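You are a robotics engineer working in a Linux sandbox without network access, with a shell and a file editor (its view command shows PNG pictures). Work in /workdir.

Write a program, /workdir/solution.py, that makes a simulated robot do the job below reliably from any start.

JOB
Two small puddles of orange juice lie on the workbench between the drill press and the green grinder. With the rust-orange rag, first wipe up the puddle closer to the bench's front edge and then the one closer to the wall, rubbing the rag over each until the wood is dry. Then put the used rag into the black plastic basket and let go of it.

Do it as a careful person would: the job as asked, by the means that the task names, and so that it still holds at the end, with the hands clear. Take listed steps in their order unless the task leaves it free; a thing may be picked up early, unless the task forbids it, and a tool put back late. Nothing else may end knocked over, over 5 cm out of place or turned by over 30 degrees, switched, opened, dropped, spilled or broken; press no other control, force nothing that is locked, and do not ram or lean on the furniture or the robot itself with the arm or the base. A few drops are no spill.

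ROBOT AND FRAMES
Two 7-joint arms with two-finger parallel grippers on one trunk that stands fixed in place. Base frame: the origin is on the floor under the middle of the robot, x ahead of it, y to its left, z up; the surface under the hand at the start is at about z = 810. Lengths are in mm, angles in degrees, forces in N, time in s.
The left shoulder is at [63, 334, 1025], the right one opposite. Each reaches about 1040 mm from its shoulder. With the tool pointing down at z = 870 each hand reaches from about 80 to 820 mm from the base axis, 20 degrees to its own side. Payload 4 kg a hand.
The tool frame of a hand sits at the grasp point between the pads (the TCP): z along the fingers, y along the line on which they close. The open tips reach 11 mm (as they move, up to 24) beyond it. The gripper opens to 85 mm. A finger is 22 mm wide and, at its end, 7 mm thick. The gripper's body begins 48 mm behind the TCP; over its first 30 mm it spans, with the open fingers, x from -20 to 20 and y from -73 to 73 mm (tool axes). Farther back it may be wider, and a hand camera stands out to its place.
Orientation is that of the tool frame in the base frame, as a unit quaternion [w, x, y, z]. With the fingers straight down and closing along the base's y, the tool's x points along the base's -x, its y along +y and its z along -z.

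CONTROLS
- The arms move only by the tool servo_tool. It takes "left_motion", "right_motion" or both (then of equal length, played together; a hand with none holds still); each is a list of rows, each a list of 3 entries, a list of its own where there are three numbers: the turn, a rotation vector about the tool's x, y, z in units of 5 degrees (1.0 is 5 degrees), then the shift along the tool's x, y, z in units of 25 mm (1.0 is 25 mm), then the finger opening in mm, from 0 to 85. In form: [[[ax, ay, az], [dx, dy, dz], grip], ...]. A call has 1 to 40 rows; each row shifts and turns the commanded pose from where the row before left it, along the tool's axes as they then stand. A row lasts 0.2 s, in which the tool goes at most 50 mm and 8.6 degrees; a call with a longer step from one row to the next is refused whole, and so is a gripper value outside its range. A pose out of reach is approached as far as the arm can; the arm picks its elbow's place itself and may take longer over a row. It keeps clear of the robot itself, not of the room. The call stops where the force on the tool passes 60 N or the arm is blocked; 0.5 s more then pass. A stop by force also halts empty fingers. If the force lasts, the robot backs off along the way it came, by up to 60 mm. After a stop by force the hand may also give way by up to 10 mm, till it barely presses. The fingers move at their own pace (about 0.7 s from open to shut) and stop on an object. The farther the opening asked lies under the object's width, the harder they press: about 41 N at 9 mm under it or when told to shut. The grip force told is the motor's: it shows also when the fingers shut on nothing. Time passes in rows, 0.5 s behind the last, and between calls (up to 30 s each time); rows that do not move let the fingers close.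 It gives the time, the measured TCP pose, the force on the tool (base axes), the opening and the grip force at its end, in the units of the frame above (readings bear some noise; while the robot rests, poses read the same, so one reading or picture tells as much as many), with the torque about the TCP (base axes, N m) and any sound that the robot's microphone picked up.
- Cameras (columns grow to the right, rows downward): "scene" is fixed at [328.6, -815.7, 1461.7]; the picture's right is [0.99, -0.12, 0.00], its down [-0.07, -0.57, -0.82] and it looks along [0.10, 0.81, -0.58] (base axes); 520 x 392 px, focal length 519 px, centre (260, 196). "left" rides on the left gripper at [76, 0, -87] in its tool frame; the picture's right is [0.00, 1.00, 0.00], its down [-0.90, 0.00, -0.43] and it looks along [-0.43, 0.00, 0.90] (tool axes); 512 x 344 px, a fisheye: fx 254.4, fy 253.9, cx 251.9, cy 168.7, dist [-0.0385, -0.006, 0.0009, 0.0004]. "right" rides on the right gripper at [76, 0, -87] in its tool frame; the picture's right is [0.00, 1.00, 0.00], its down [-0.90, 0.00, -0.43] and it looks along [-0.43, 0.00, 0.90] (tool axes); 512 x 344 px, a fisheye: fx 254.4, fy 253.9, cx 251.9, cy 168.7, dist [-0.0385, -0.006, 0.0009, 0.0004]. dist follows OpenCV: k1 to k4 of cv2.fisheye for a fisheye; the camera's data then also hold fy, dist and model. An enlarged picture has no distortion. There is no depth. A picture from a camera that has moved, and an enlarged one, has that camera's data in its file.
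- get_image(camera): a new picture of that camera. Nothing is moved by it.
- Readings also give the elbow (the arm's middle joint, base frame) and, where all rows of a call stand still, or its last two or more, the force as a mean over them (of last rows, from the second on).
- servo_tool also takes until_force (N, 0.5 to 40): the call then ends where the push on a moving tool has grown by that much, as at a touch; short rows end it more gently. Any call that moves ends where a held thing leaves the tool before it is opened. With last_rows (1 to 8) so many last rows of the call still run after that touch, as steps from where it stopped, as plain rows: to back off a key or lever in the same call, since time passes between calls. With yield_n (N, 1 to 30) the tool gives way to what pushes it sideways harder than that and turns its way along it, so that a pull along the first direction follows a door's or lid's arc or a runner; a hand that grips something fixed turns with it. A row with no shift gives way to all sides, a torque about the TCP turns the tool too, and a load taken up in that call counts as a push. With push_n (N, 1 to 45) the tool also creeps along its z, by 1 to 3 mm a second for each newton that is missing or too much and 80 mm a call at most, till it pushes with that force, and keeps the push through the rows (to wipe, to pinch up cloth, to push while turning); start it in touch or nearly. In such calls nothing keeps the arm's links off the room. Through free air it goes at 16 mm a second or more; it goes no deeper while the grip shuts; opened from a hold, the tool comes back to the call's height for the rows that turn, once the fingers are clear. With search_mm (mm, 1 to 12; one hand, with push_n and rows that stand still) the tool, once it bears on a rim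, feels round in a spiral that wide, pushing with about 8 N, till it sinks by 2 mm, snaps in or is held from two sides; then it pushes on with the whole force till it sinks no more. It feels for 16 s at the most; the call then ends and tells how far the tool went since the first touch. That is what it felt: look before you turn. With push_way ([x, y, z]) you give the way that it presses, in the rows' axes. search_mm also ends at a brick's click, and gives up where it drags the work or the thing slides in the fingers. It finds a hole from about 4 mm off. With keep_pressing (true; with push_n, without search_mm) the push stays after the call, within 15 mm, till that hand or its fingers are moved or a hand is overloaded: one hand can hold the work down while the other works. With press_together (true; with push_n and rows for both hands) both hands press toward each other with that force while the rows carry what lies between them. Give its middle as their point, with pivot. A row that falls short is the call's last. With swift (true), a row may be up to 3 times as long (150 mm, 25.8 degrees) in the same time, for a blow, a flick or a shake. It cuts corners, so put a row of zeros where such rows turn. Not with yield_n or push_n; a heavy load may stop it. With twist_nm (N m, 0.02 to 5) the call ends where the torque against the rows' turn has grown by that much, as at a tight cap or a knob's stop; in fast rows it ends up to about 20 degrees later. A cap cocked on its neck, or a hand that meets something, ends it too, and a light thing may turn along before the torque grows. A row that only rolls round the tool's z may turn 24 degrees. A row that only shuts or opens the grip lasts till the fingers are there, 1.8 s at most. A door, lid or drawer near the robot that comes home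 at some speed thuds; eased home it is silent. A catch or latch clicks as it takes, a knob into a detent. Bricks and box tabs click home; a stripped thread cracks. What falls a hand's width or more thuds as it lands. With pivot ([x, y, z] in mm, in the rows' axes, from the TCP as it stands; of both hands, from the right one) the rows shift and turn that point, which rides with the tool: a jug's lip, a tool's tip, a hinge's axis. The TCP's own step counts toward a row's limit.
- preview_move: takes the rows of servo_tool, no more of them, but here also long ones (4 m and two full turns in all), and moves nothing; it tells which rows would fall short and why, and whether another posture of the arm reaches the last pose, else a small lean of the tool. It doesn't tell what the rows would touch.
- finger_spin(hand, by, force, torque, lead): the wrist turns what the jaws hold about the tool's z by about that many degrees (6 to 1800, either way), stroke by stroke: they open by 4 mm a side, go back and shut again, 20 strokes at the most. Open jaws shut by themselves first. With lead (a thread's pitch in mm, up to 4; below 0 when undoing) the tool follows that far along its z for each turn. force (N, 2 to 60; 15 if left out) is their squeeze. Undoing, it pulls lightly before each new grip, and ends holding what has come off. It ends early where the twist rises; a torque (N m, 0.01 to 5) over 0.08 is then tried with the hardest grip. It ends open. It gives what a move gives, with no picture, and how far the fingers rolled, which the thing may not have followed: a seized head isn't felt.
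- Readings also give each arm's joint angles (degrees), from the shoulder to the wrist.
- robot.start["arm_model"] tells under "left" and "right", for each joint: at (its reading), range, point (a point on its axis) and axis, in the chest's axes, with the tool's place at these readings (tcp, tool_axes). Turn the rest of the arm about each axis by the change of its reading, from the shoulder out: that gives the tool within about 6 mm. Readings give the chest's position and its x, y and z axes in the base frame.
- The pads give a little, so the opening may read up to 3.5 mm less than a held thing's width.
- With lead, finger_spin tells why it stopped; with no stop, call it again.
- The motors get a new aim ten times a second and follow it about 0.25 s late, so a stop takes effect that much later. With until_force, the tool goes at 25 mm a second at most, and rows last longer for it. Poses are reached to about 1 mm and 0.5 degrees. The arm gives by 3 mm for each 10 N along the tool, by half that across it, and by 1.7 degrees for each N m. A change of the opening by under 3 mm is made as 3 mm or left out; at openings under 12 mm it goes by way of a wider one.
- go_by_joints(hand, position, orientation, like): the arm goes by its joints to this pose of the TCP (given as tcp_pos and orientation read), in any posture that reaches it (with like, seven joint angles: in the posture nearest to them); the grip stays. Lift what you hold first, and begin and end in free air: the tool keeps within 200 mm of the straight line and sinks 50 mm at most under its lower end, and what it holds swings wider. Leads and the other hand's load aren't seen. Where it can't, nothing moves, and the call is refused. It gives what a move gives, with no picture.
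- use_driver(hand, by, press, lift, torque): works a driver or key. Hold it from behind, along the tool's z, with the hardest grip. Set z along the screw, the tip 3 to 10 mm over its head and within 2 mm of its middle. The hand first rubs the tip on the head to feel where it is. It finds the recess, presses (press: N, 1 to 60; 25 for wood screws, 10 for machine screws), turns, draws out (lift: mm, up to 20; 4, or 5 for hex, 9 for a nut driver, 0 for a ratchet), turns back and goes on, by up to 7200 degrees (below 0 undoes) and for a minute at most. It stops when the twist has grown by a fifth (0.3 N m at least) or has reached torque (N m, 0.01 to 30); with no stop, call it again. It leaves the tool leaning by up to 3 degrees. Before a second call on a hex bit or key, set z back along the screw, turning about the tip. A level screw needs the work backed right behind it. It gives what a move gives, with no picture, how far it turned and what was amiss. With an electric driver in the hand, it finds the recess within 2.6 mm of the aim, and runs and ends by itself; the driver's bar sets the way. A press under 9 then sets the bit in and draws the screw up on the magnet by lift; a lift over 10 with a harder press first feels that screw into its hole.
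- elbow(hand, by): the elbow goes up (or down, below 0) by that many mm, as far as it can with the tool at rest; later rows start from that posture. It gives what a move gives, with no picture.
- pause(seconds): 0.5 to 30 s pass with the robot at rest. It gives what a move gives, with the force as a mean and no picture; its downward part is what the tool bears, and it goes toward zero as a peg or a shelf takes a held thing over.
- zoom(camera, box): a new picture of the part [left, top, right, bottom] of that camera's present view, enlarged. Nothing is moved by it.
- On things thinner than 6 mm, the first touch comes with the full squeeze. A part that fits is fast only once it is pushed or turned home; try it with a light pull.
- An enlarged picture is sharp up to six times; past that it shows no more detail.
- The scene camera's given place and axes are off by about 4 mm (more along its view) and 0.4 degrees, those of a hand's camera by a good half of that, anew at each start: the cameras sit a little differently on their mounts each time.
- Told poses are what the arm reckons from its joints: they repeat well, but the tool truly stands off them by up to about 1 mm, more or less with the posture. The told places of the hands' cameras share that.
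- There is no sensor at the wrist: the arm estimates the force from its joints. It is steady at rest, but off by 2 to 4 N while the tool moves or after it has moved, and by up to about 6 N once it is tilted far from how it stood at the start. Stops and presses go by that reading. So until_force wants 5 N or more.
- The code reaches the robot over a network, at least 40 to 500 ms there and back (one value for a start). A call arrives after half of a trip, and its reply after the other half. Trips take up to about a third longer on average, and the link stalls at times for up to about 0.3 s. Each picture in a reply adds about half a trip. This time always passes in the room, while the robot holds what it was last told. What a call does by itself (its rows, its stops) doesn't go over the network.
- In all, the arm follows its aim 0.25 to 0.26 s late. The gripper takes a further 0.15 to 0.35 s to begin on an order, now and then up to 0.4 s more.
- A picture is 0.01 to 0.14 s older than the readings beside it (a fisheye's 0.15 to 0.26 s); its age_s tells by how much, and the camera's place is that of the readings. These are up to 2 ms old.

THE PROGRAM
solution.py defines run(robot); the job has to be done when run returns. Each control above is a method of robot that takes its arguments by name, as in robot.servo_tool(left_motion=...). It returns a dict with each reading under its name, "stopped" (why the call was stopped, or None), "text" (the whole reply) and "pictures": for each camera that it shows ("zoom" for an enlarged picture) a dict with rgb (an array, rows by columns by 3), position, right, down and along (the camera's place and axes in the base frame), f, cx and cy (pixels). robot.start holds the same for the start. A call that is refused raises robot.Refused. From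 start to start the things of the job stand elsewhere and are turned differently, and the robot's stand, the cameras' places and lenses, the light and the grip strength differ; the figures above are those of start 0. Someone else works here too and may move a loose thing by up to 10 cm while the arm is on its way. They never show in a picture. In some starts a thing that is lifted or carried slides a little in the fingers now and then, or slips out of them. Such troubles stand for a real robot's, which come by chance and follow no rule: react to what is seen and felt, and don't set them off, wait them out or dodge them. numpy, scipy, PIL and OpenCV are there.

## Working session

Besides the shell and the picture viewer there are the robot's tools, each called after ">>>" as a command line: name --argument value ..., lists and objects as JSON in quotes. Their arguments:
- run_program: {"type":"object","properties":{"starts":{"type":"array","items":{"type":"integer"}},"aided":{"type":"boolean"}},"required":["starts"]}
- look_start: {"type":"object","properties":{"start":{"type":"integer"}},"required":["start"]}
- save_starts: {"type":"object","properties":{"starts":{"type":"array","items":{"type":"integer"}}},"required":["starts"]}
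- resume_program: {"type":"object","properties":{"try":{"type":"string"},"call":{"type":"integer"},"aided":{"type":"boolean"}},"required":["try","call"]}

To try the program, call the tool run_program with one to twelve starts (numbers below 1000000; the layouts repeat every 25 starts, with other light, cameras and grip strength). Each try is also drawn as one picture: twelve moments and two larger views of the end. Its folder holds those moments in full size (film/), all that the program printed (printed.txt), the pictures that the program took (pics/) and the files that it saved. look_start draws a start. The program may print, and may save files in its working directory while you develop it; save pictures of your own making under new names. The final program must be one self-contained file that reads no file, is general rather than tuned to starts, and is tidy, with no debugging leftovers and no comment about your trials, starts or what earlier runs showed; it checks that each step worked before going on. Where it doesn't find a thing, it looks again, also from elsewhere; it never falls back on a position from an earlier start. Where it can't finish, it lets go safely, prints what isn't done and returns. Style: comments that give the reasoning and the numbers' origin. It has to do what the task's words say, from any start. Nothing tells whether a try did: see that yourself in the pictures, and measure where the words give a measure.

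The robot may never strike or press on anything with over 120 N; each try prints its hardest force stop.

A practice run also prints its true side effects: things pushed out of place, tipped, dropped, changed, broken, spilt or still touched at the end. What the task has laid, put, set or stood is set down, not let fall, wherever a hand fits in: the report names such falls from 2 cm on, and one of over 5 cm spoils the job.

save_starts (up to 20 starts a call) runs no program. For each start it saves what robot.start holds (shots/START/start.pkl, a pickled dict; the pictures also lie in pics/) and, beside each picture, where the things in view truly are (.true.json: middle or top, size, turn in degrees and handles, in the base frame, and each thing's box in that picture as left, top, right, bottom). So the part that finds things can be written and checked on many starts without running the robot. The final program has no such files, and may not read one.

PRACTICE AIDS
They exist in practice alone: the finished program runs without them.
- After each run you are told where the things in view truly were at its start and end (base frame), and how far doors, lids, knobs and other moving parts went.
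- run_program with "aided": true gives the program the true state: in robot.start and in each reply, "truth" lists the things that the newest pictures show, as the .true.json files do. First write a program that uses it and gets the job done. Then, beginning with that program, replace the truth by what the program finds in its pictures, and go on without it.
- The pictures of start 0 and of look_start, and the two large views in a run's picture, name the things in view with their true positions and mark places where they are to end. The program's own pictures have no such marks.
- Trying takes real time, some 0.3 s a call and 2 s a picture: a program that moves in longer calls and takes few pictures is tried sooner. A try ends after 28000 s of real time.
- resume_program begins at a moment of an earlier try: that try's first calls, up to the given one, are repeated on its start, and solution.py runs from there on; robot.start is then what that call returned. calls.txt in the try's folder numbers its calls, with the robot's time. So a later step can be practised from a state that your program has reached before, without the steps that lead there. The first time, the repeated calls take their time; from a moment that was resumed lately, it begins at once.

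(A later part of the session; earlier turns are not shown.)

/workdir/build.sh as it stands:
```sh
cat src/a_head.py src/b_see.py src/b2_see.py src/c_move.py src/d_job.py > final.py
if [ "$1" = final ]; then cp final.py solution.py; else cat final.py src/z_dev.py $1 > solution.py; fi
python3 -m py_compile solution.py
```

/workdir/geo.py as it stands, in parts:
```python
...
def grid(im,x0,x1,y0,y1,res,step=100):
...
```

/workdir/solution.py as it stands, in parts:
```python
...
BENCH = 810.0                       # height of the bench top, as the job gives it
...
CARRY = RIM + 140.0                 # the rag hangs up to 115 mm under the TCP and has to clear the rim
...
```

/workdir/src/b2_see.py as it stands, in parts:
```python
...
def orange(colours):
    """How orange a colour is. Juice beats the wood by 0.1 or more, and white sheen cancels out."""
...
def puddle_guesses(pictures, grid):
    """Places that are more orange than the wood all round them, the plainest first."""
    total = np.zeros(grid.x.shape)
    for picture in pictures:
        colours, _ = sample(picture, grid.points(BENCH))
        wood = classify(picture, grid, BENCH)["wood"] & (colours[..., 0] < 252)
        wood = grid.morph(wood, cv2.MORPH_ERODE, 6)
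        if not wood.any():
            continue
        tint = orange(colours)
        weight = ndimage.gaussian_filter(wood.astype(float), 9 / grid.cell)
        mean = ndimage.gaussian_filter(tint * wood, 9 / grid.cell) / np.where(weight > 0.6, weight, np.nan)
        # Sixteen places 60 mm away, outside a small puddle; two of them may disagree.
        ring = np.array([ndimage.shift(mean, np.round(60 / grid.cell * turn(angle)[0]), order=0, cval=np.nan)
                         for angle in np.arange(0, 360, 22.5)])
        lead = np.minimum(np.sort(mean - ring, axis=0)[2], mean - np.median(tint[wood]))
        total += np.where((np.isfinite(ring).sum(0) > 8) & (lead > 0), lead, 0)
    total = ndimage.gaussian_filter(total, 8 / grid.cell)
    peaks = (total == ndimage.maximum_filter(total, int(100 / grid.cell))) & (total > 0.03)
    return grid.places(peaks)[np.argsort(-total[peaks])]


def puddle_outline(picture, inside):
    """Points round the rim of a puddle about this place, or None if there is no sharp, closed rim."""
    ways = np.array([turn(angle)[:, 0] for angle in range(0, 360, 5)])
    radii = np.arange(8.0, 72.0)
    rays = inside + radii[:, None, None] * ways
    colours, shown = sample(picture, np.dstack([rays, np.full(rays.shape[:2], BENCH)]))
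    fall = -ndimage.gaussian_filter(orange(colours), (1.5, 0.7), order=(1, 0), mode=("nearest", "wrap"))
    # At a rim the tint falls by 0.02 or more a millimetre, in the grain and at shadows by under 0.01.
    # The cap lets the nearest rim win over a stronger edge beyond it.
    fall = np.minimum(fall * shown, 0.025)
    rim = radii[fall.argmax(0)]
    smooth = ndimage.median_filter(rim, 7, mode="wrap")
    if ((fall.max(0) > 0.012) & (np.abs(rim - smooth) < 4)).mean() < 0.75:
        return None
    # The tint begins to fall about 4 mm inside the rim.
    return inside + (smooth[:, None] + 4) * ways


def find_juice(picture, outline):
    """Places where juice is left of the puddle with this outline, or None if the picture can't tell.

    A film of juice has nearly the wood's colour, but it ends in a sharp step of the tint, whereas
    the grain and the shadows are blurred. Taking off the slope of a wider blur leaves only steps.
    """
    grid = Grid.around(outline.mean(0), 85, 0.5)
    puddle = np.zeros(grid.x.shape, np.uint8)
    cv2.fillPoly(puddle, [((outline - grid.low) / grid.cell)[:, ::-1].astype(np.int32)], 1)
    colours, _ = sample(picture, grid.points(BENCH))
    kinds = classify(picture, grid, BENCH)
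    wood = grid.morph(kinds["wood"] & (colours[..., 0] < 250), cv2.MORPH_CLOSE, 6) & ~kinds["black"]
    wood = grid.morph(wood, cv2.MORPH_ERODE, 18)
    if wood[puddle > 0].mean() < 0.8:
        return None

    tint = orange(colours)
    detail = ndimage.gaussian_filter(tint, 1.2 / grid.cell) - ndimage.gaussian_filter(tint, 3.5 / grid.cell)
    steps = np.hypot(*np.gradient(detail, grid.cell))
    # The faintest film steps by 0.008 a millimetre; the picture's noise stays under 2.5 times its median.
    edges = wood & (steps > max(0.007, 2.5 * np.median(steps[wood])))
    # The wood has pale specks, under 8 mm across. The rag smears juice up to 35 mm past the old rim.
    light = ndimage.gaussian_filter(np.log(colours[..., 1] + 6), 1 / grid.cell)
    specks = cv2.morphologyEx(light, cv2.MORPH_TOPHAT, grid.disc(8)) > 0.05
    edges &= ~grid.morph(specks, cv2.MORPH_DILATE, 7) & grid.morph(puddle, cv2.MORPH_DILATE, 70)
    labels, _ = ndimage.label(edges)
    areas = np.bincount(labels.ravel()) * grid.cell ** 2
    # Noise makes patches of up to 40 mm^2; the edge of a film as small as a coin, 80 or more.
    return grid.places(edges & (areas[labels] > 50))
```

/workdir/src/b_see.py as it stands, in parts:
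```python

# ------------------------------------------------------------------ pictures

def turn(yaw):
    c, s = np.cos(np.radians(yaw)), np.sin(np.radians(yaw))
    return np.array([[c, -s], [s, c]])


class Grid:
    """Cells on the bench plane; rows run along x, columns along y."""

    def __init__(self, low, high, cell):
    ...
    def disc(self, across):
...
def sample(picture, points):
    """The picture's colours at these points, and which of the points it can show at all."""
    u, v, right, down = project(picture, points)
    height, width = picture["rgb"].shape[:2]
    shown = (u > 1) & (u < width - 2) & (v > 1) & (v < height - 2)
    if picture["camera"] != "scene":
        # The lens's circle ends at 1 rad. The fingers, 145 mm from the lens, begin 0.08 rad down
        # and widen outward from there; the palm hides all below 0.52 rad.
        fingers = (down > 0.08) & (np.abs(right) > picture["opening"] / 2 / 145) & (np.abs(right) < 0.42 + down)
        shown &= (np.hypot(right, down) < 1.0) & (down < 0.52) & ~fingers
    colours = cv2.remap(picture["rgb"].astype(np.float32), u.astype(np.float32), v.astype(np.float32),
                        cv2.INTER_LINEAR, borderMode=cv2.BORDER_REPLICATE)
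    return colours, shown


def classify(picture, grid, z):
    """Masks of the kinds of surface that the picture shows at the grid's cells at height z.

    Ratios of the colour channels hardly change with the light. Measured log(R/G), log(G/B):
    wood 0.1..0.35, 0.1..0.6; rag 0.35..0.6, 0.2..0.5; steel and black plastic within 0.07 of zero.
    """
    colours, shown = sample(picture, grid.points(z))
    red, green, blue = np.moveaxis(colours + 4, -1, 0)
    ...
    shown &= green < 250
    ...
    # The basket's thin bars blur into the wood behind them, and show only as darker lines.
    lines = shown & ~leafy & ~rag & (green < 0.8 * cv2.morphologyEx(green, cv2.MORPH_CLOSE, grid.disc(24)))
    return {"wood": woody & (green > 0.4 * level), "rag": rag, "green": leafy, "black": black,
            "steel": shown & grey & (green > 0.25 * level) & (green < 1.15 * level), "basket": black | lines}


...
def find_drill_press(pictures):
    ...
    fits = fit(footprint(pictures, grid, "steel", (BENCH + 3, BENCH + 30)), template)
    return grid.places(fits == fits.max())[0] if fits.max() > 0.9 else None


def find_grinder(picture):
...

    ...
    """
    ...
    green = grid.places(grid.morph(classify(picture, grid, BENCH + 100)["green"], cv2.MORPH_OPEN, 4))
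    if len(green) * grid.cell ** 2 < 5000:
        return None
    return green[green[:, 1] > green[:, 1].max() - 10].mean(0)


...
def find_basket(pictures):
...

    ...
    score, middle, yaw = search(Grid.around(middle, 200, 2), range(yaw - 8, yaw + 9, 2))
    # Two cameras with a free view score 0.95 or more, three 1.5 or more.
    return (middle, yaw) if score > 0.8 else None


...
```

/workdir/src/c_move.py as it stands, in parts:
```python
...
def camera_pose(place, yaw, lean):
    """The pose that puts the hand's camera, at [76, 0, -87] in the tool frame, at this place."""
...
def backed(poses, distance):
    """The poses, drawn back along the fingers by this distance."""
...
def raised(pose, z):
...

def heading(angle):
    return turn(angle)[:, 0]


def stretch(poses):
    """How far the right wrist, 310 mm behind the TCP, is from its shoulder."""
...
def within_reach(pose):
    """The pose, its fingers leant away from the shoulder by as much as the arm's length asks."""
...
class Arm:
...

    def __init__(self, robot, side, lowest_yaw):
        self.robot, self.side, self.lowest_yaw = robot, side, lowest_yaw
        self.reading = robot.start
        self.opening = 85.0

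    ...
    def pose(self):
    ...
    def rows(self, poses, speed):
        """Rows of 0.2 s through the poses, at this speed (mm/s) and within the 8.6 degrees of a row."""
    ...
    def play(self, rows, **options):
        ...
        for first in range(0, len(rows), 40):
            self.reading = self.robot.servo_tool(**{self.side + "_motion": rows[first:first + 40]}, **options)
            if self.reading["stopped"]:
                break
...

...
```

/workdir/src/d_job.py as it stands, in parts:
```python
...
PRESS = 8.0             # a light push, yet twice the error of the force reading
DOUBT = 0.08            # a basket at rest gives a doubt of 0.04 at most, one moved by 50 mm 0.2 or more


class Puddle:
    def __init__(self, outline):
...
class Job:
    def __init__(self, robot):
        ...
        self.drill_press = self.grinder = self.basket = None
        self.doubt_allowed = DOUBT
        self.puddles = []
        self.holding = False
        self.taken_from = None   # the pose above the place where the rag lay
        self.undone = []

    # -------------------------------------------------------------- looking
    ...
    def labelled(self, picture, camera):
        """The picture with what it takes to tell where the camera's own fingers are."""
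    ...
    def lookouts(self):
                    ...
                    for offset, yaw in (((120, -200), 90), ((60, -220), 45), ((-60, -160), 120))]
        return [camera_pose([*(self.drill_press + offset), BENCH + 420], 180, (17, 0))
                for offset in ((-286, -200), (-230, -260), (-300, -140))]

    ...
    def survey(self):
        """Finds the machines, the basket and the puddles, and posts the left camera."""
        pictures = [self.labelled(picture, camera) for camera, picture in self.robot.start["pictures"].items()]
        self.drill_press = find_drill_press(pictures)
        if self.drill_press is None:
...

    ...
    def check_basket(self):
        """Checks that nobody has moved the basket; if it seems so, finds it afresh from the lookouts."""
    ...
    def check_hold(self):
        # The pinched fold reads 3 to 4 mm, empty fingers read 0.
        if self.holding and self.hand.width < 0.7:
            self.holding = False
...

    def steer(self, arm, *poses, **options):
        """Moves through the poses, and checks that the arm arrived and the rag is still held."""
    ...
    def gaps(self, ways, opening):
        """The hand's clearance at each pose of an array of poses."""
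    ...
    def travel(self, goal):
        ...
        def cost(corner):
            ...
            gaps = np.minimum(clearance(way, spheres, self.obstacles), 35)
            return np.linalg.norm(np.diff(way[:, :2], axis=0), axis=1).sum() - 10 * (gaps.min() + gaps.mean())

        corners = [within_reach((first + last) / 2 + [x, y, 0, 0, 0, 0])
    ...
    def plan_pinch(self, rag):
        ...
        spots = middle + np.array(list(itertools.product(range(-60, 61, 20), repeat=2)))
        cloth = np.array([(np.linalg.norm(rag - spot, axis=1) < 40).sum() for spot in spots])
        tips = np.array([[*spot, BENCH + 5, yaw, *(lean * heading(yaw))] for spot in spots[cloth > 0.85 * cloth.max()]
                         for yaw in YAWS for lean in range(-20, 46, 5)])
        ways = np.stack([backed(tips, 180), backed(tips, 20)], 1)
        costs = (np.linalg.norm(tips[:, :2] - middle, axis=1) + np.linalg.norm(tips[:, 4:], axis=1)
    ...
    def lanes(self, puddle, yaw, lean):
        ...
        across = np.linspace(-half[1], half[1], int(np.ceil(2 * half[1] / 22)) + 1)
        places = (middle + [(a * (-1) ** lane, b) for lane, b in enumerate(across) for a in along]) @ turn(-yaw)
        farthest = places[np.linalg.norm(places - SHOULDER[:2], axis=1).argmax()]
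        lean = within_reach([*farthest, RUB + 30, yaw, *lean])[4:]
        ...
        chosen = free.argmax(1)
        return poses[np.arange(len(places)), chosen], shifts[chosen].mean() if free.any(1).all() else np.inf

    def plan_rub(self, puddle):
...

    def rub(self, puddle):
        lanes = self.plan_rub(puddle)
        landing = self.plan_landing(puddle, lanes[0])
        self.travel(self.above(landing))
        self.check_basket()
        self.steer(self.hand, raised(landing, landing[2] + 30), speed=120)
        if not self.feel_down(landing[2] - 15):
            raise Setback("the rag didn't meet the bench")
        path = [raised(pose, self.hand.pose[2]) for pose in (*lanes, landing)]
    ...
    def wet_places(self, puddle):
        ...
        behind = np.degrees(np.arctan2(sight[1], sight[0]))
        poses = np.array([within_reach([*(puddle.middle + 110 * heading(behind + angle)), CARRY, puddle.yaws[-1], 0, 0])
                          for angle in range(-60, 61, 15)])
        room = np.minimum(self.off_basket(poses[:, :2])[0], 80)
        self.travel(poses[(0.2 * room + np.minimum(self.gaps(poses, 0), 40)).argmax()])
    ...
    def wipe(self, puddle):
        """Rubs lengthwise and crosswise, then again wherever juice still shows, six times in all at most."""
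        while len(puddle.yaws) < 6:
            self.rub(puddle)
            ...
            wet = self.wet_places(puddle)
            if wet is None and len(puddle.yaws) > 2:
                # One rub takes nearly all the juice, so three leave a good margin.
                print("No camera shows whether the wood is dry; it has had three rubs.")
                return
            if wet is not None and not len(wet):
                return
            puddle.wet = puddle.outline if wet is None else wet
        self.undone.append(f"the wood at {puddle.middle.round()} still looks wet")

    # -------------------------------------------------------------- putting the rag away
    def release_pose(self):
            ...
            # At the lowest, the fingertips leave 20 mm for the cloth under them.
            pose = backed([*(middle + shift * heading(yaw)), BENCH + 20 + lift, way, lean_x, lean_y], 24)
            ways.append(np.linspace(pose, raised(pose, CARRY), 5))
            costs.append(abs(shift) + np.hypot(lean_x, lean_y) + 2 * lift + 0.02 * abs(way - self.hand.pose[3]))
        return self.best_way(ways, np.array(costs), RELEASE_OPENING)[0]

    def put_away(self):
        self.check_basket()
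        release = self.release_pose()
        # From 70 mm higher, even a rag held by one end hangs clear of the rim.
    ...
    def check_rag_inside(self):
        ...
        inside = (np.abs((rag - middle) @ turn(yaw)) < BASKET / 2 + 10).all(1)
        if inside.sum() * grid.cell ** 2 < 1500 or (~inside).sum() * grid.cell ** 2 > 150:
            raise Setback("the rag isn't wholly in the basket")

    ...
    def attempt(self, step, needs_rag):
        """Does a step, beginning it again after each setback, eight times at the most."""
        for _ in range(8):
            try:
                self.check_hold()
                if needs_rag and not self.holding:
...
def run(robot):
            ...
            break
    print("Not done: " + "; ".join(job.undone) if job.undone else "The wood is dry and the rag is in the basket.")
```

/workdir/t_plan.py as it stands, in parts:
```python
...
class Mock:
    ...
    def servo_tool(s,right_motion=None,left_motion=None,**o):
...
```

```bash
cd /workdir && python3 - <<'E'
def edit(f,pairs):
    s=open(f).read()
    for a,b in pairs:
        assert s.count(a)==1,(f,a,s.count(a)); s=s.replace(a,b)
    open(f,'w').write(s)
edit('src/b_see.py',[
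('''        fingers = (down > 0.08) & (np.abs(right) > picture["opening"] / 2 / 145) & (np.abs(right) < 0.42 + down)
''','''        aside = np.abs(right)
        fingers = (down > 0.08) & (aside > picture["opening"] / 2 / 145) & (aside < 0.42 + down)
'''),
('''    lines = shown & ~leafy & ~rag & (green < 0.8 * cv2.morphologyEx(green, cv2.MORPH_CLOSE, grid.disc(24)))
    return {"wood": woody & (green > 0.4 * level), "rag": rag, "green": leafy, "black": black,
            "steel": shown & grey & (green > 0.25 * level) & (green < 1.15 * level), "basket": black | lines}
''','''    lines = green < 0.8 * cv2.morphologyEx(green, cv2.MORPH_CLOSE, grid.disc(24))
    return {"wood": woody & (green > 0.4 * level), "rag": rag, "green": leafy, "black": black,
            "steel": shown & grey & (green > 0.25 * level) & (green < 1.15 * level),
            "basket": black | lines & shown & ~leafy & ~rag}
'''),
('''    return grid.places(fits == fits.max())[0] if fits.max() > 0.9 else None
''','''    # Over 0.9 takes one perfect view, or two that each show half of it.
    return grid.places(fits == fits.max())[0] if fits.max() > 0.9 else None
'''),
('''    if len(green) * grid.cell ** 2 < 5000:
''','''    if len(green) * grid.cell ** 2 < 5000:   # less than one wheel guard
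'''),
('''    # Two cameras with a free view score 0.95 or more, three 1.5 or more.
''','''    # A camera with a free view adds about 0.6, and two have to agree.
'''),
('''def turn(yaw):
    c, s = np.cos(np.radians(yaw)), np.sin(np.radians(yaw))
    return np.array([[c, -s], [s, c]])
''','''def turn(yaw):
    c, s = np.cos(np.radians(yaw)), np.sin(np.radians(yaw))
    return np.array([[c, -s], [s, c]])


def heading(angle):
    return turn(angle)[:, 0]
'''),
('# ------------------------------------------------------------------ pictures\n','\n# ------------------------------------------------------------------ pictures\n'),
])
edit('src/b2_see.py',[
('''        mean = ndimage.gaussian_filter(tint * wood, 9 / grid.cell) / np.where(weight > 0.6, weight, np.nan)
''','''        weight[weight < 0.6] = np.nan
        mean = ndimage.gaussian_filter(tint * wood, 9 / grid.cell) / weight
'''),
('''        ring = np.array([ndimage.shift(mean, np.round(60 / grid.cell * turn(angle)[0]), order=0, cval=np.nan)
                         for angle in np.arange(0, 360, 22.5)])
''','''        shifts = [np.round(60 / grid.cell * heading(angle)) for angle in np.arange(0, 360, 22.5)]
        ring = np.array([ndimage.shift(mean, shift, order=0, cval=np.nan) for shift in shifts])
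'''),
('np.array([turn(angle)[:, 0] for angle in range(0, 360, 5)])','np.array([heading(angle) for angle in range(0, 360, 5)])'),
('''    tint = orange(colours)
    detail = ndimage.gaussian_filter(tint, 1.2 / grid.cell) - ndimage.gaussian_filter(tint, 3.5 / grid.cell)
    steps = np.hypot(*np.gradient(detail, grid.cell))
''','''    fine, wide = (ndimage.gaussian_filter(orange(colours), blur / grid.cell) for blur in (1.2, 3.5))
    steps = np.hypot(*np.gradient(fine - wide, grid.cell))
'''),
('''    # The wood has pale specks, under 8 mm across. The rag smears juice up to 35 mm past the old rim.
''','''    # The wood has pale specks, under 8 mm across. A rag may smear juice up to 35 mm past the old rim.
'''),
('''    # Noise makes patches of up to 40 mm^2; the edge of a film as small as a coin, 80 or more.
''','''    # The edge of a film as small as a coin, 60 mm long and 1.5 wide, makes 90 mm^2; noise under half that.
'''),
])
edit('src/c_move.py',[
('''def heading(angle):
    return turn(angle)[:, 0]


''',''),
('''            self.reading = self.robot.servo_tool(**{self.side + "_motion": rows[first:first + 40]}, **options)
''','''            motion = {self.side + "_motion": rows[first:first + 40]}
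            self.reading = self.robot.servo_tool(**motion, **options)
'''),
('''    def __init__(self, robot, side, lowest_yaw):
''','''    def __init__(self, robot, side, lowest_yaw):
        """Yaws count from lowest_yaw to 360 more, a range that the wrist can roll through."""
'''),
])
edit('src/d_job.py',[
('''DOUBT = 0.08            # a basket at rest gives a doubt of 0.04 at most, one moved by 50 mm 0.2 or more
''','''DOUBT = 0.08            # what the basket's fit loses if a camera sees one end 8 mm out of place
'''),
('''        self.undone = []
''','''        self.undone = []         # what has to be reported at the end
'''),
('''        return [camera_pose([*(self.drill_press + offset), BENCH + 420], 180, (17, 0))
''','''        # From 420 mm up and before the machines, the fisheye takes in all that lies between them.
        return [camera_pose([*(self.drill_press + offset), BENCH + 420], 180, (17, 0))
'''),
('''        pictures = [self.labelled(picture, camera) for camera, picture in self.robot.start["pictures"].items()]
''','''        first = self.robot.start["pictures"]
        pictures = [self.labelled(first[camera], camera) for camera in first]
'''),
('''        # The pinched fold reads 3 to 4 mm, empty fingers read 0.
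''','''        # A pinched fold reads 3 mm or more, the rag's two layers alone half that, empty fingers 0.
'''),
('''            return np.linalg.norm(np.diff(way[:, :2], axis=0), axis=1).sum() - 10 * (gaps.min() + gaps.mean())
''','''            length = np.linalg.norm(np.diff(way[:, :2], axis=0), axis=1).sum()
            return length - 10 * (gaps.min() + gaps.mean())   # 1 mm of room is worth 20 mm of way
'''),
('''        cloth = np.array([(np.linalg.norm(rag - spot, axis=1) < 40).sum() for spot in spots])
        tips = np.array([[*spot, BENCH + 5, yaw, *(lean * heading(yaw))] for spot in spots[cloth > 0.85 * cloth.max()]
                         for yaw in YAWS for lean in range(-20, 46, 5)])
''','''        # Both fingers need cloth under them, so only spots with rag for 40 mm around will do.
        cloth = np.array([(np.linalg.norm(rag - spot, axis=1) < 40).sum() for spot in spots])
        spots = spots[cloth > 0.85 * cloth.max()]
        tips = np.array([[*spot, BENCH + 5, yaw, *(lean * heading(yaw))]
                         for spot in spots for yaw in YAWS for lean in range(-20, 46, 5)])
'''),
('''        places = (middle + [(a * (-1) ** lane, b) for lane, b in enumerate(across) for a in along]) @ turn(-yaw)
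''','''        zigzag = [(a * (-1) ** lane, b) for lane, b in enumerate(across) for a in along]
        places = (middle + zigzag) @ turn(-yaw)
'''),
('''        return poses[np.arange(len(places)), chosen], shifts[chosen].mean() if free.any(1).all() else np.inf
''','''        short = shifts[chosen].mean() if free.any(1).all() else np.inf
        return poses[np.arange(len(places)), chosen], short
'''),
('''    def rub(self, puddle):
''','''    def rub(self, puddle):
        """Sets the rag down at the puddle's edge and rubs through the lanes with a steady push."""
'''),
('''        self.steer(self.hand, raised(landing, landing[2] + 30), speed=120)
''','''        self.steer(self.hand, raised(landing, landing[2] + 30), speed=120)
        self.check_basket()
'''),
('''        poses = np.array([within_reach([*(puddle.middle + 110 * heading(behind + angle)), CARRY, puddle.yaws[-1], 0, 0])
                          for angle in range(-60, 61, 15)])
''','''        places = [puddle.middle + 110 * heading(behind + angle) for angle in range(-60, 61, 15)]
        poses = np.array([within_reach([*place, CARRY, puddle.yaws[-1], 0, 0]) for place in places])
'''),
('''        """Rubs lengthwise and crosswise, then again wherever juice still shows, six times in all at most."""
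''','''        """Rubs lengthwise and crosswise, then again wherever juice still shows, six times at most."""
'''),
('''            if wet is None and len(puddle.yaws) > 2:
                # One rub takes nearly all the juice, so three leave a good margin.
                print("No camera shows whether the wood is dry; it has had three rubs.")
                return
''','''            if wet is None and len(puddle.yaws) > 2:
                # With no view after a further rub and look either, more rubbing would be blind.
                self.undone.append(f"see that the wood at {puddle.middle.round()} is dry")
                return
'''),
('''        self.undone.append(f"the wood at {puddle.middle.round()} still looks wet")
''','''        self.undone.append(f"get the wood at {puddle.middle.round()} quite dry")
'''),
('''            pose = backed([*(middle + shift * heading(yaw)), BENCH + 20 + lift, way, lean_x, lean_y], 24)
            ways.append(np.linspace(pose, raised(pose, CARRY), 5))
            costs.append(abs(shift) + np.hypot(lean_x, lean_y) + 2 * lift + 0.02 * abs(way - self.hand.pose[3]))
''','''            pose = backed([*(middle + shift * heading(yaw)), BENCH + 20 + lift, way, lean_x, lean_y], 24)
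            ways.append(np.linspace(pose, raised(pose, CARRY), 5))
            roll = abs(way - self.hand.pose[3])
            costs.append(abs(shift) + np.hypot(lean_x, lean_y) + 2 * lift + 0.02 * roll)
'''),
('''    def put_away(self):
''','''    def put_away(self):
        """Lowers the rag onto the basket's floor, lets go of it there and draws the hand out."""
'''),
('''        if inside.sum() * grid.cell ** 2 < 1500 or (~inside).sum() * grid.cell ** 2 > 150:
''','''        # Even a tight heap shows 1500 mm^2; outside, no more than the tip of a corner may.
        if inside.sum() * grid.cell ** 2 < 1500 or (~inside).sum() * grid.cell ** 2 > 150:
'''),
('''        for _ in range(8):
            try:
''','''        self.doubt_allowed = DOUBT
        for _ in range(8):
            try:
'''),
('''    print("Not done: " + "; ".join(job.undone) if job.undone else "The wood is dry and the rag is in the basket.")
''','''    if job.undone:
        print("Not done:", "; ".join(job.undone))
    else:
        print("The wood is dry and the rag is in the basket.")
'''),
])
E
sh build.sh final; awk 'length>108{print FILENAME": "FNR": "length}' solution.py; python3 -m pyflakes solution.py 2>&1 | head; sh build.sh; python3 t_plan.py 14 2>&1 | cut -c1-200
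```

```text
solution.py: 611: 109
python3.13: No module named pyflakes
14 [100, 100] pinch [758, -60, 831, 30, 30, 17] rubs [[45, 0, 0], [120, 1, 2], [120, 9, 5], [45, 0, 0]] [7, 6, -11, -11] rel [0, 0, 854, 78, 0, 0] gap [29, 91] j7 [-14, 142] j6 91 89s
```

>>> run_program --starts '[89,97,81,62,99,77]'

```text
start 89: the program ran to its end; ended at 117 s after 80 calls; force stops 0; side effects: none; picture: runs/017_start89/film.png
truly, at the start (base frame, mm): shop rag middle [870.0, 48.0, 811.0], its own corners [[971.0, -1.0, 811.0], [969.0, -1.0, 813.0], [771.0, 4.0, 812.0], [771.0, 1.0, 811.0]], 52% lying open; plastic basket middle [415.0, -13.0, 855.0], turned -102.0 degrees; drill press guard middle [556.0, 330.0, 1300.0], turned to 85.0 degrees (shut 0.0, open 85.0); drill press chuck middle [690.0, 330.0, 1207.0], turned to 0.0 degrees (shut 0.0, open 360.0); aluminium spacer middle [480.0, 340.0, 820.0], turned -90.0 degrees; wire wheel middle [590.0, -225.0, 970.0], turned to 0.0 degrees (shut 0.0, open 360.0); drill press quill middle [690.0, 330.0, 1307.0], slid to -0.0 (shut 0.0, open 70.0); pine cleat middle [480.0, 450.0, 820.0], turned -90.0 degrees; drill press feed lever middle [740.0, 226.0, 1370.0], turned to -0.0 degrees (shut 0.0, open 120.0); bench grinder switch middle [500.0, -360.0, 853.0], turned to -0.0 degrees (shut 0.0, open 50.0)
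truly, at the end (base frame, mm): shop rag middle [418.0, -13.0, 830.0], its own corners [[427.0, -1.0, 817.0], [477.0, -35.0, 818.0], [382.0, -59.0, 815.0], [400.0, -60.0, 817.0]], 19% lying open; plastic basket middle [415.0, -13.0, 855.0], turned -102.0 degrees; drill press guard middle [556.0, 330.0, 1300.0], turned to 85.0 degrees (shut 0.0, open 85.0); wire wheel middle [590.0, -225.0, 970.0], turned to 0.0 degrees (shut 0.0, open 360.0); drill press chuck middle [690.0, 330.0, 1207.0], turned to 0.0 degrees (shut 0.0, open 360.0); drill press quill middle [690.0, 330.0, 1307.0], slid to -0.0 (shut 0.0, open 70.0); aluminium spacer middle [480.0, 340.0, 820.0], turned -90.0 degrees; pine cleat middle [480.0, 450.0, 820.0], turned -90.0 degrees; bench grinder switch middle [500.0, -360.0, 853.0], turned to -0.0 degrees (shut 0.0, open 50.0)
truly, parts that move: drill press guard turns from 0 (shut) to 85 (open) degrees: 85 at the start, 85 to 85 on the way, 85 at the end; drill press chuck turns from 0 (shut) to 360 (open) degrees: 0 at the start, 0 to 0 on the way, 0 at the end; wire wheel turns from 0 (shut) to 360 (open) degrees: 0 at the start, 0 to 0 on the way, 0 at the end; drill press quill slides from 0 (shut) to 70 (open) mm: -0 at the start, -0 to -0 on the way, -0 at the end; drill press feed lever turns from 0 (shut) to 120 (open) degrees: -0 at the start, -0 to -0 on the way, -0 at the end; bench grinder switch turns from 0 (shut) to 50 (open) degrees: -0 at the start, -0 to -0 on the way, -0 at the end
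basket ([416, -12], 78)
10s survey: d[604, 232] g[618, -197] p[[470, 165], [649, 54]]
33s take_rag: [768, 4, 970, 30, 29, 17] w3.6 f12.7
69s wet_places: 0
101s wet_places: 0
basket ([412, -12], 78)
The wood is dry and the rag is in the basket.

start 97: the program ran to its end; ended at 125 s after 80 calls; force stops 0; side effects: none; picture: runs/017_start97/film.png
truly, at the start (base frame, mm): shop rag middle [820.0, 48.0, 811.0], its own corners [[921.0, -1.0, 811.0], [919.0, -1.0, 813.0], [721.0, 4.0, 812.0], [721.0, 1.0, 811.0]], 52% lying open; plastic basket middle [372.0, -14.0, 855.0], turned 99.0 degrees; drill press guard middle [506.0, 330.0, 1300.0], turned to 85.0 degrees (shut 0.0, open 85.0); wire wheel middle [540.0, -225.0, 970.0], turned to 0.0 degrees (shut 0.0, open 360.0); drill press chuck middle [640.0, 330.0, 1207.0], turned to 0.0 degrees (shut 0.0, open 360.0); drill press quill middle [640.0, 330.0, 1307.0], slid to -0.0 (shut 0.0, open 70.0); drill press feed lever middle [690.0, 226.0, 1370.0], turned to -0.0 degrees (shut 0.0, open 120.0); bench grinder switch middle [450.0, -360.0, 853.0], turned to -0.0 degrees (shut 0.0, open 50.0); aluminium spacer middle [430.0, 340.0, 820.0], turned -90.0 degrees
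truly, at the end (base frame, mm): shop rag middle [370.0, -13.0, 827.0], its own corners [[386.0, -10.0, 815.0], [395.0, 6.0, 815.0], [396.0, -51.0, 815.0], [409.0, -41.0, 822.0]], 19% lying open; plastic basket middle [372.0, -14.0, 855.0], turned 99.0 degrees; drill press guard middle [506.0, 330.0, 1300.0], turned to 85.0 degrees (shut 0.0, open 85.0); wire wheel middle [540.0, -225.0, 970.0], turned to 0.0 degrees (shut 0.0, open 360.0); drill press chuck middle [640.0, 330.0, 1207.0], turned to 0.0 degrees (shut 0.0, open 360.0); drill press quill middle [640.0, 330.0, 1307.0], slid to -0.0 (shut 0.0, open 70.0); aluminium spacer middle [430.0, 340.0, 820.0], turned -90.0 degrees; pine cleat middle [430.0, 450.0, 820.0], turned -90.0 degrees; bench grinder switch middle [450.0, -360.0, 853.0], turned to -0.0 degrees (shut 0.0, open 50.0)
truly, parts that move: drill press guard turns from 0 (shut) to 85 (open) degrees: 85 at the start, 85 to 85 on the way, 85 at the end; wire wheel turns from 0 (shut) to 360 (open) degrees: 0 at the start, 0 to 0 on the way, 0 at the end; drill press chuck turns from 0 (shut) to 360 (open) degrees: 0 at the start, 0 to 0 on the way, 0 at the end; drill press quill slides from 0 (shut) to 70 (open) mm: -0 at the start, -0 to -0 on the way, -0 at the end; drill press feed lever turns from 0 (shut) to 120 (open) degrees: -0 at the start, -0 to -0 on the way, -0 at the end; bench grinder switch turns from 0 (shut) to 50 (open) degrees: -0 at the start, -0 to -0 on the way, -0 at the end
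basket ([372, -14], 100)
10s survey: d[556, 236] g[566, -194] p[[420, 163], [600, 54]]
35s take_rag: [739, 12, 972, 30, 21, 12] w3.5 f9.3
74s wet_places: 0
108s wet_places: 0
basket ([370, -14], 100)
The wood is dry and the rag is in the basket.

start 81: the program ran to its end; ended at 131 s after 80 calls; force stops 0; side effects: none; picture: runs/017_start81/film.png
truly, at the start (base frame, mm): shop rag middle [770.0, -2.0, 811.0], its own corners [[871.0, -51.0, 811.0], [869.0, -51.0, 813.0], [671.0, -46.0, 812.0], [671.0, -49.0, 811.0]], 52% lying open; plastic basket middle [448.0, -135.0, 855.0], turned -179.0 degrees; wire wheel middle [490.0, -275.0, 970.0], turned to 0.0 degrees (shut 0.0, open 360.0); drill press chuck middle [590.0, 280.0, 1207.0], turned to 0.0 degrees (shut 0.0, open 360.0); drill press quill middle [590.0, 280.0, 1307.0], slid to -0.0 (shut 0.0, open 70.0); drill press feed lever middle [640.0, 176.0, 1370.0], turned to -0.0 degrees (shut 0.0, open 120.0); bench grinder switch middle [400.0, -410.0, 853.0], turned to -0.0 degrees (shut 0.0, open 50.0); aluminium spacer middle [380.0, 290.0, 820.0], turned -90.0 degrees; buffing wheel middle [490.0, -585.0, 970.0], turned to 0.0 degrees (shut 0.0, open 360.0)
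truly, at the end (base frame, mm): shop rag middle [442.0, -145.0, 828.0], its own corners [[454.0, -155.0, 815.0], [462.0, -169.0, 815.0], [368.0, -173.0, 815.0], [407.0, -153.0, 817.0]], 19% lying open; plastic basket middle [448.0, -135.0, 855.0], turned -179.0 degrees; wire wheel middle [490.0, -275.0, 970.0], turned to 0.0 degrees (shut 0.0, open 360.0); drill press guard middle [456.0, 280.0, 1300.0], turned to 85.0 degrees (shut 0.0, open 85.0); drill press chuck middle [590.0, 280.0, 1207.0], turned to 0.0 degrees (shut 0.0, open 360.0); bench grinder switch middle [400.0, -410.0, 853.0], turned to -0.0 degrees (shut 0.0, open 50.0); drill press quill middle [590.0, 280.0, 1307.0], slid to -0.0 (shut 0.0, open 70.0); aluminium spacer middle [380.0, 290.0, 820.0], turned -90.0 degrees; pine cleat middle [380.0, 400.0, 820.0], turned -90.0 degrees; angle bracket middle [750.0, -200.0, 835.0], turned -90.0 degrees
truly, parts that move: wire wheel turns from 0 (shut) to 360 (open) degrees: 0 at the start, 0 to 0 on the way, 0 at the end; drill press chuck turns from 0 (shut) to 360 (open) degrees: 0 at the start, 0 to 0 on the way, 0 at the end; drill press quill slides from 0 (shut) to 70 (open) mm: -0 at the start, -0 to -0 on the way, -0 at the end; drill press feed lever turns from 0 (shut) to 120 (open) degrees: -0 at the start, -0 to -0 on the way, -0 at the end; bench grinder switch turns from 0 (shut) to 50 (open) degrees: -0 at the start, -0 to -0 on the way, -0 at the end; buffing wheel turns from 0 (shut) to 360 (open) degrees: 0 at the start, 0 to 0 on the way, 0 at the end; drill press guard turns from 0 (shut) to 85 (open) degrees: 85 at the start, 85 to 85 on the way, 85 at the end
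basket ([448, -138], 0)
10s survey: d[504, 184] g[519, -251] p[[371, 120], [549, 3]]
36s take_rag: [722, -24, 977, 30, 12, 7] w3.6 f3.4
73s wet_places: 0
112s wet_places: 0
basket ([446, -132], 0)
The wood is dry and the rag is in the basket.

start 62: the program ran to its end; ended at 116 s after 80 calls; force stops 0; side effects: none; picture: runs/017_start62/film.png
truly, at the start (base frame, mm): shop rag middle [820.0, -52.0, 811.0], its own corners [[921.0, -101.0, 811.0], [919.0, -101.0, 813.0], [721.0, -96.0, 812.0], [721.0, -99.0, 811.0]], 52% lying open; plastic basket middle [401.0, -112.0, 855.0], turned -108.0 degrees; drill press chuck middle [640.0, 230.0, 1207.0], turned to 0.0 degrees (shut 0.0, open 360.0); drill press quill middle [640.0, 230.0, 1307.0], slid to -0.0 (shut 0.0, open 70.0); wire wheel middle [540.0, -325.0, 970.0], turned to 0.0 degrees (shut 0.0, open 360.0); drill press feed lever middle [690.0, 126.0, 1370.0], turned to -0.0 degrees (shut 0.0, open 120.0); aluminium spacer middle [430.0, 240.0, 820.0], turned -90.0 degrees
truly, at the end (base frame, mm): shop rag middle [412.0, -111.0, 827.0], its own corners [[428.0, -81.0, 817.0], [443.0, -101.0, 815.0], [434.0, -130.0, 815.0], [435.0, -129.0, 821.0]], 21% lying open; plastic basket middle [401.0, -112.0, 855.0], turned -108.0 degrees; drill press guard middle [506.0, 230.0, 1300.0], turned to 85.0 degrees (shut 0.0, open 85.0); wire wheel middle [540.0, -325.0, 970.0], turned to 0.0 degrees (shut 0.0, open 360.0); drill press chuck middle [640.0, 230.0, 1207.0], turned to 0.0 degrees (shut 0.0, open 360.0); drill press quill middle [640.0, 230.0, 1307.0], slid to -0.0 (shut 0.0, open 70.0); aluminium spacer middle [430.0, 240.0, 820.0], turned -90.0 degrees; pine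 cleat middle [430.0, 350.0, 820.0], turned -90.0 degrees; bench grinder switch middle [450.0, -460.0, 853.0], turned to -0.0 degrees (shut 0.0, open 50.0); angle bracket middle [746.0, -250.0, 835.0], turned -90.0 degrees
truly, parts that move: drill press chuck turns from 0 (shut) to 360 (open) degrees: 0 at the start, 0 to 0 on the way, 0 at the end; drill press quill slides from 0 (shut) to 70 (open) mm: -0 at the start, -0 to -0 on the way, -0 at the end; wire wheel turns from 0 (shut) to 360 (open) degrees: 0 at the start, 0 to 0 on the way, 0 at the end; drill press feed lever turns from 0 (shut) to 120 (open) degrees: -0 at the start, -0 to -0 on the way, -0 at the end; drill press guard turns from 0 (shut) to 85 (open) degrees: 85 at the start, 85 to 85 on the way, 85 at the end; bench grinder switch turns from 0 (shut) to 50 (open) degrees: -0 at the start, -0 to -0 on the way, -0 at the end
basket ([404, -112], 70)
9s survey: d[556, 132] g[568, -296] p[[419, 61], [599, -48]]
31s take_rag: [745, -67, 979, 15, 19, 5] w4.8 f7.2
67s wet_places: 0
101s wet_places: 0
basket ([400, -110], 72)
The wood is dry and the rag is in the basket.

start 99: the program ran to its end; ended at 126 s after 80 calls; force stops 0; side effects: none; picture: runs/017_start99/film.png
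truly, at the start (base frame, mm): shop rag middle [770.0, -52.0, 811.0], its own corners [[871.0, -101.0, 811.0], [869.0, -101.0, 813.0], [671.0, -96.0, 812.0], [671.0, -99.0, 811.0]], 52% lying open; plastic basket middle [382.0, -137.0, 855.0], turned -79.0 degrees; drill press chuck middle [590.0, 230.0, 1207.0], turned to 0.0 degrees (shut 0.0, open 360.0); drill press quill middle [590.0, 230.0, 1307.0], slid to -0.0 (shut 0.0, open 70.0); wire wheel middle [490.0, -325.0, 970.0], turned to 0.0 degrees (shut 0.0, open 360.0); drill press feed lever middle [640.0, 126.0, 1370.0], turned to -0.0 degrees (shut 0.0, open 120.0); aluminium spacer middle [380.0, 240.0, 820.0], turned -90.0 degrees; pine cleat middle [380.0, 350.0, 820.0], turned -90.0 degrees
truly, at the end (base frame, mm): shop rag middle [386.0, -136.0, 827.0], its own corners [[374.0, -93.0, 815.0], [419.0, -90.0, 815.0], [453.0, -186.0, 815.0], [453.0, -182.0, 815.0]], 23% lying open; plastic basket middle [382.0, -137.0, 855.0], turned -79.0 degrees; wire wheel middle [490.0, -325.0, 970.0], turned to 0.0 degrees (shut 0.0, open 360.0); drill press guard middle [456.0, 230.0, 1300.0], turned to 85.0 degrees (shut 0.0, open 85.0); drill press chuck middle [590.0, 230.0, 1207.0], turned to 0.0 degrees (shut 0.0, open 360.0); drill press quill middle [590.0, 230.0, 1307.0], slid to -0.0 (shut 0.0, open 70.0); aluminium spacer middle [380.0, 240.0, 820.0], turned -90.0 degrees; pine cleat middle [380.0, 350.0, 820.0], turned -90.0 degrees; bench grinder switch middle [400.0, -460.0, 853.0], turned to -0.0 degrees (shut 0.0, open 50.0); angle bracket middle [690.0, -250.0, 835.0], turned -90.0 degrees
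truly, parts that move: drill press chuck turns from 0 (shut) to 360 (open) degrees: 0 at the start, 0 to 0 on the way, 0 at the end; drill press quill slides from 0 (shut) to 70 (open) mm: -0 at the start, -0 to -0 on the way, -0 at the end; wire wheel turns from 0 (shut) to 360 (open) degrees: 0 at the start, 0 to 0 on the way, 0 at the end; drill press feed lever turns from 0 (shut) to 120 (open) degrees: -0 at the start, -0 to -0 on the way, -0 at the end; drill press guard turns from 0 (shut) to 85 (open) degrees: 85 at the start, 85 to 85 on the way, 85 at the end; bench grinder switch turns from 0 (shut) to 50 (open) degrees: -0 at the start, -0 to -0 on the way, -0 at the end
basket ([382, -138], 102)
10s survey: d[508, 132] g[518, -299] p[[372, 70], [551, -47]]
34s take_rag: [714, -65, 975, 15, 14, 4] w3.6 f9.5
72s wet_places: 0
107s wet_places: 0
basket ([382, -136], 102)
The wood is dry and the rag is in the basket.

start 77: the program ran to its end; ended at 122 s after 80 calls; force stops 0; side effects: none; picture: runs/017_start77/film.png
truly, at the start (base frame, mm): shop rag middle [870.0, -2.0, 811.0], its own corners [[971.0, -51.0, 811.0], [969.0, -51.0, 813.0], [771.0, -46.0, 812.0], [771.0, -49.0, 811.0]], 52% lying open; plastic basket middle [419.0, -71.0, 855.0], turned 1.0 degrees; wire wheel middle [590.0, -275.0, 970.0], turned to 0.0 degrees (shut 0.0, open 360.0); bench grinder switch middle [500.0, -410.0, 853.0], turned to -0.0 degrees (shut 0.0, open 50.0); drill press chuck middle [690.0, 280.0, 1207.0], turned to 0.0 degrees (shut 0.0, open 360.0); aluminium spacer middle [480.0, 290.0, 820.0], turned -90.0 degrees; drill press quill middle [690.0, 280.0, 1307.0], slid to -0.0 (shut 0.0, open 70.0); drill press feed lever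 middle [740.0, 176.0, 1370.0], turned to -0.0 degrees (shut 0.0, open 120.0); buffing wheel middle [590.0, -585.0, 970.0], turned to 0.0 degrees (shut 0.0, open 360.0)
truly, at the end (base frame, mm): shop rag middle [415.0, -68.0, 826.0], its own corners [[412.0, -67.0, 815.0], [428.0, -80.0, 815.0], [338.0, -96.0, 815.0], [353.0, -103.0, 815.0]], 22% lying open; plastic basket middle [419.0, -71.0, 855.0], turned 1.0 degrees; drill press guard middle [556.0, 280.0, 1300.0], turned to 85.0 degrees (shut 0.0, open 85.0); wire wheel middle [590.0, -275.0, 970.0], turned to 0.0 degrees (shut 0.0, open 360.0); drill press chuck middle [690.0, 280.0, 1207.0], turned to 0.0 degrees (shut 0.0, open 360.0); drill press quill middle [690.0, 280.0, 1307.0], slid to -0.0 (shut 0.0, open 70.0); aluminium spacer middle [480.0, 290.0, 820.0], turned -90.0 degrees; pine cleat middle [480.0, 400.0, 820.0], turned -90.0 degrees; bench grinder switch middle [500.0, -410.0, 853.0], turned to -0.0 degrees (shut 0.0, open 50.0)
truly, parts that move: wire wheel turns from 0 (shut) to 360 (open) degrees: 0 at the start, 0 to 0 on the way, 0 at the end; bench grinder switch turns from 0 (shut) to 50 (open) degrees: -0 at the start, -0 to -0 on the way, -0 at the end; drill press chuck turns from 0 (shut) to 360 (open) degrees: 0 at the start, 0 to 0 on the way, 0 at the end; drill press quill slides from 0 (shut) to 70 (open) mm: -0 at the start, -0 to -0 on the way, -0 at the end; drill press feed lever turns from 0 (shut) to 120 (open) degrees: -0 at the start, -0 to -0 on the way, -0 at the end; buffing wheel turns from 0 (shut) to 360 (open) degrees: 0 at the start, 0 to 0 on the way, 0 at the end; drill press guard turns from 0 (shut) to 85 (open) degrees: 85 at the start, 85 to 85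 on the way, 85 at the end
basket ([420, -70], 0)
10s survey: d[604, 184] g[616, -245] p[[472, 120], [651, 5]]
32s take_rag: [769, -48, 975, 30, 30, 17] w3.6 f42.9
68s wet_places: 0
105s wet_places: 0
basket ([418, -70], 0)
The wood is dry and the rag is in the basket.
```

>>> save_starts --starts '[500,501,502,503,504,505,506,507,508,509,510,511,512,513,514,515,516,517,518,519]'

```text
shots/500: start.pkl, pics/000_scene.true.json, pics/000_right.true.json, pics/000_left.true.json
shots/501: start.pkl, pics/000_scene.true.json, pics/000_right.true.json, pics/000_left.true.json
shots/502: start.pkl, pics/000_scene.true.json, pics/000_right.true.json, pics/000_left.true.json
shots/503: start.pkl, pics/000_scene.true.json, pics/000_right.true.json, pics/000_left.true.json
shots/504: start.pkl, pics/000_scene.true.json, pics/000_right.true.json, pics/000_left.true.json
shots/505: start.pkl, pics/000_scene.true.json, pics/000_right.true.json, pics/000_left.true.json
shots/506: start.pkl, pics/000_scene.true.json, pics/000_right.true.json, pics/000_left.true.json
shots/507: start.pkl, pics/000_scene.true.json, pics/000_right.true.json, pics/000_left.true.json
shots/508: start.pkl, pics/000_scene.true.json, pics/000_right.true.json, pics/000_left.true.json
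shots/509: start.pkl, pics/000_scene.true.json, pics/000_right.true.json, pics/000_left.true.json
shots/510: start.pkl, pics/000_scene.true.json, pics/000_right.true.json, pics/000_left.true.json
shots/511: start.pkl, pics/000_scene.true.json, pics/000_right.true.json, pics/000_left.true.json
shots/512: start.pkl, pics/000_scene.true.json, pics/000_right.true.json, pics/000_left.true.json
shots/513: start.pkl, pics/000_scene.true.json, pics/000_right.true.json, pics/000_left.true.json
shots/514: start.pkl, pics/000_scene.true.json, pics/000_right.true.json, pics/000_left.true.json
shots/515: start.pkl, pics/000_scene.true.json, pics/000_right.true.json, pics/000_left.true.json
shots/516: start.pkl, pics/000_scene.true.json, pics/000_right.true.json, pics/000_left.true.json
shots/517: start.pkl, pics/000_scene.true.json, pics/000_right.true.json, pics/000_left.true.json
shots/518: start.pkl, pics/000_scene.true.json, pics/000_right.true.json, pics/000_left.true.json
shots/519: start.pkl, pics/000_scene.true.json, pics/000_right.true.json, pics/000_left.true.json
```

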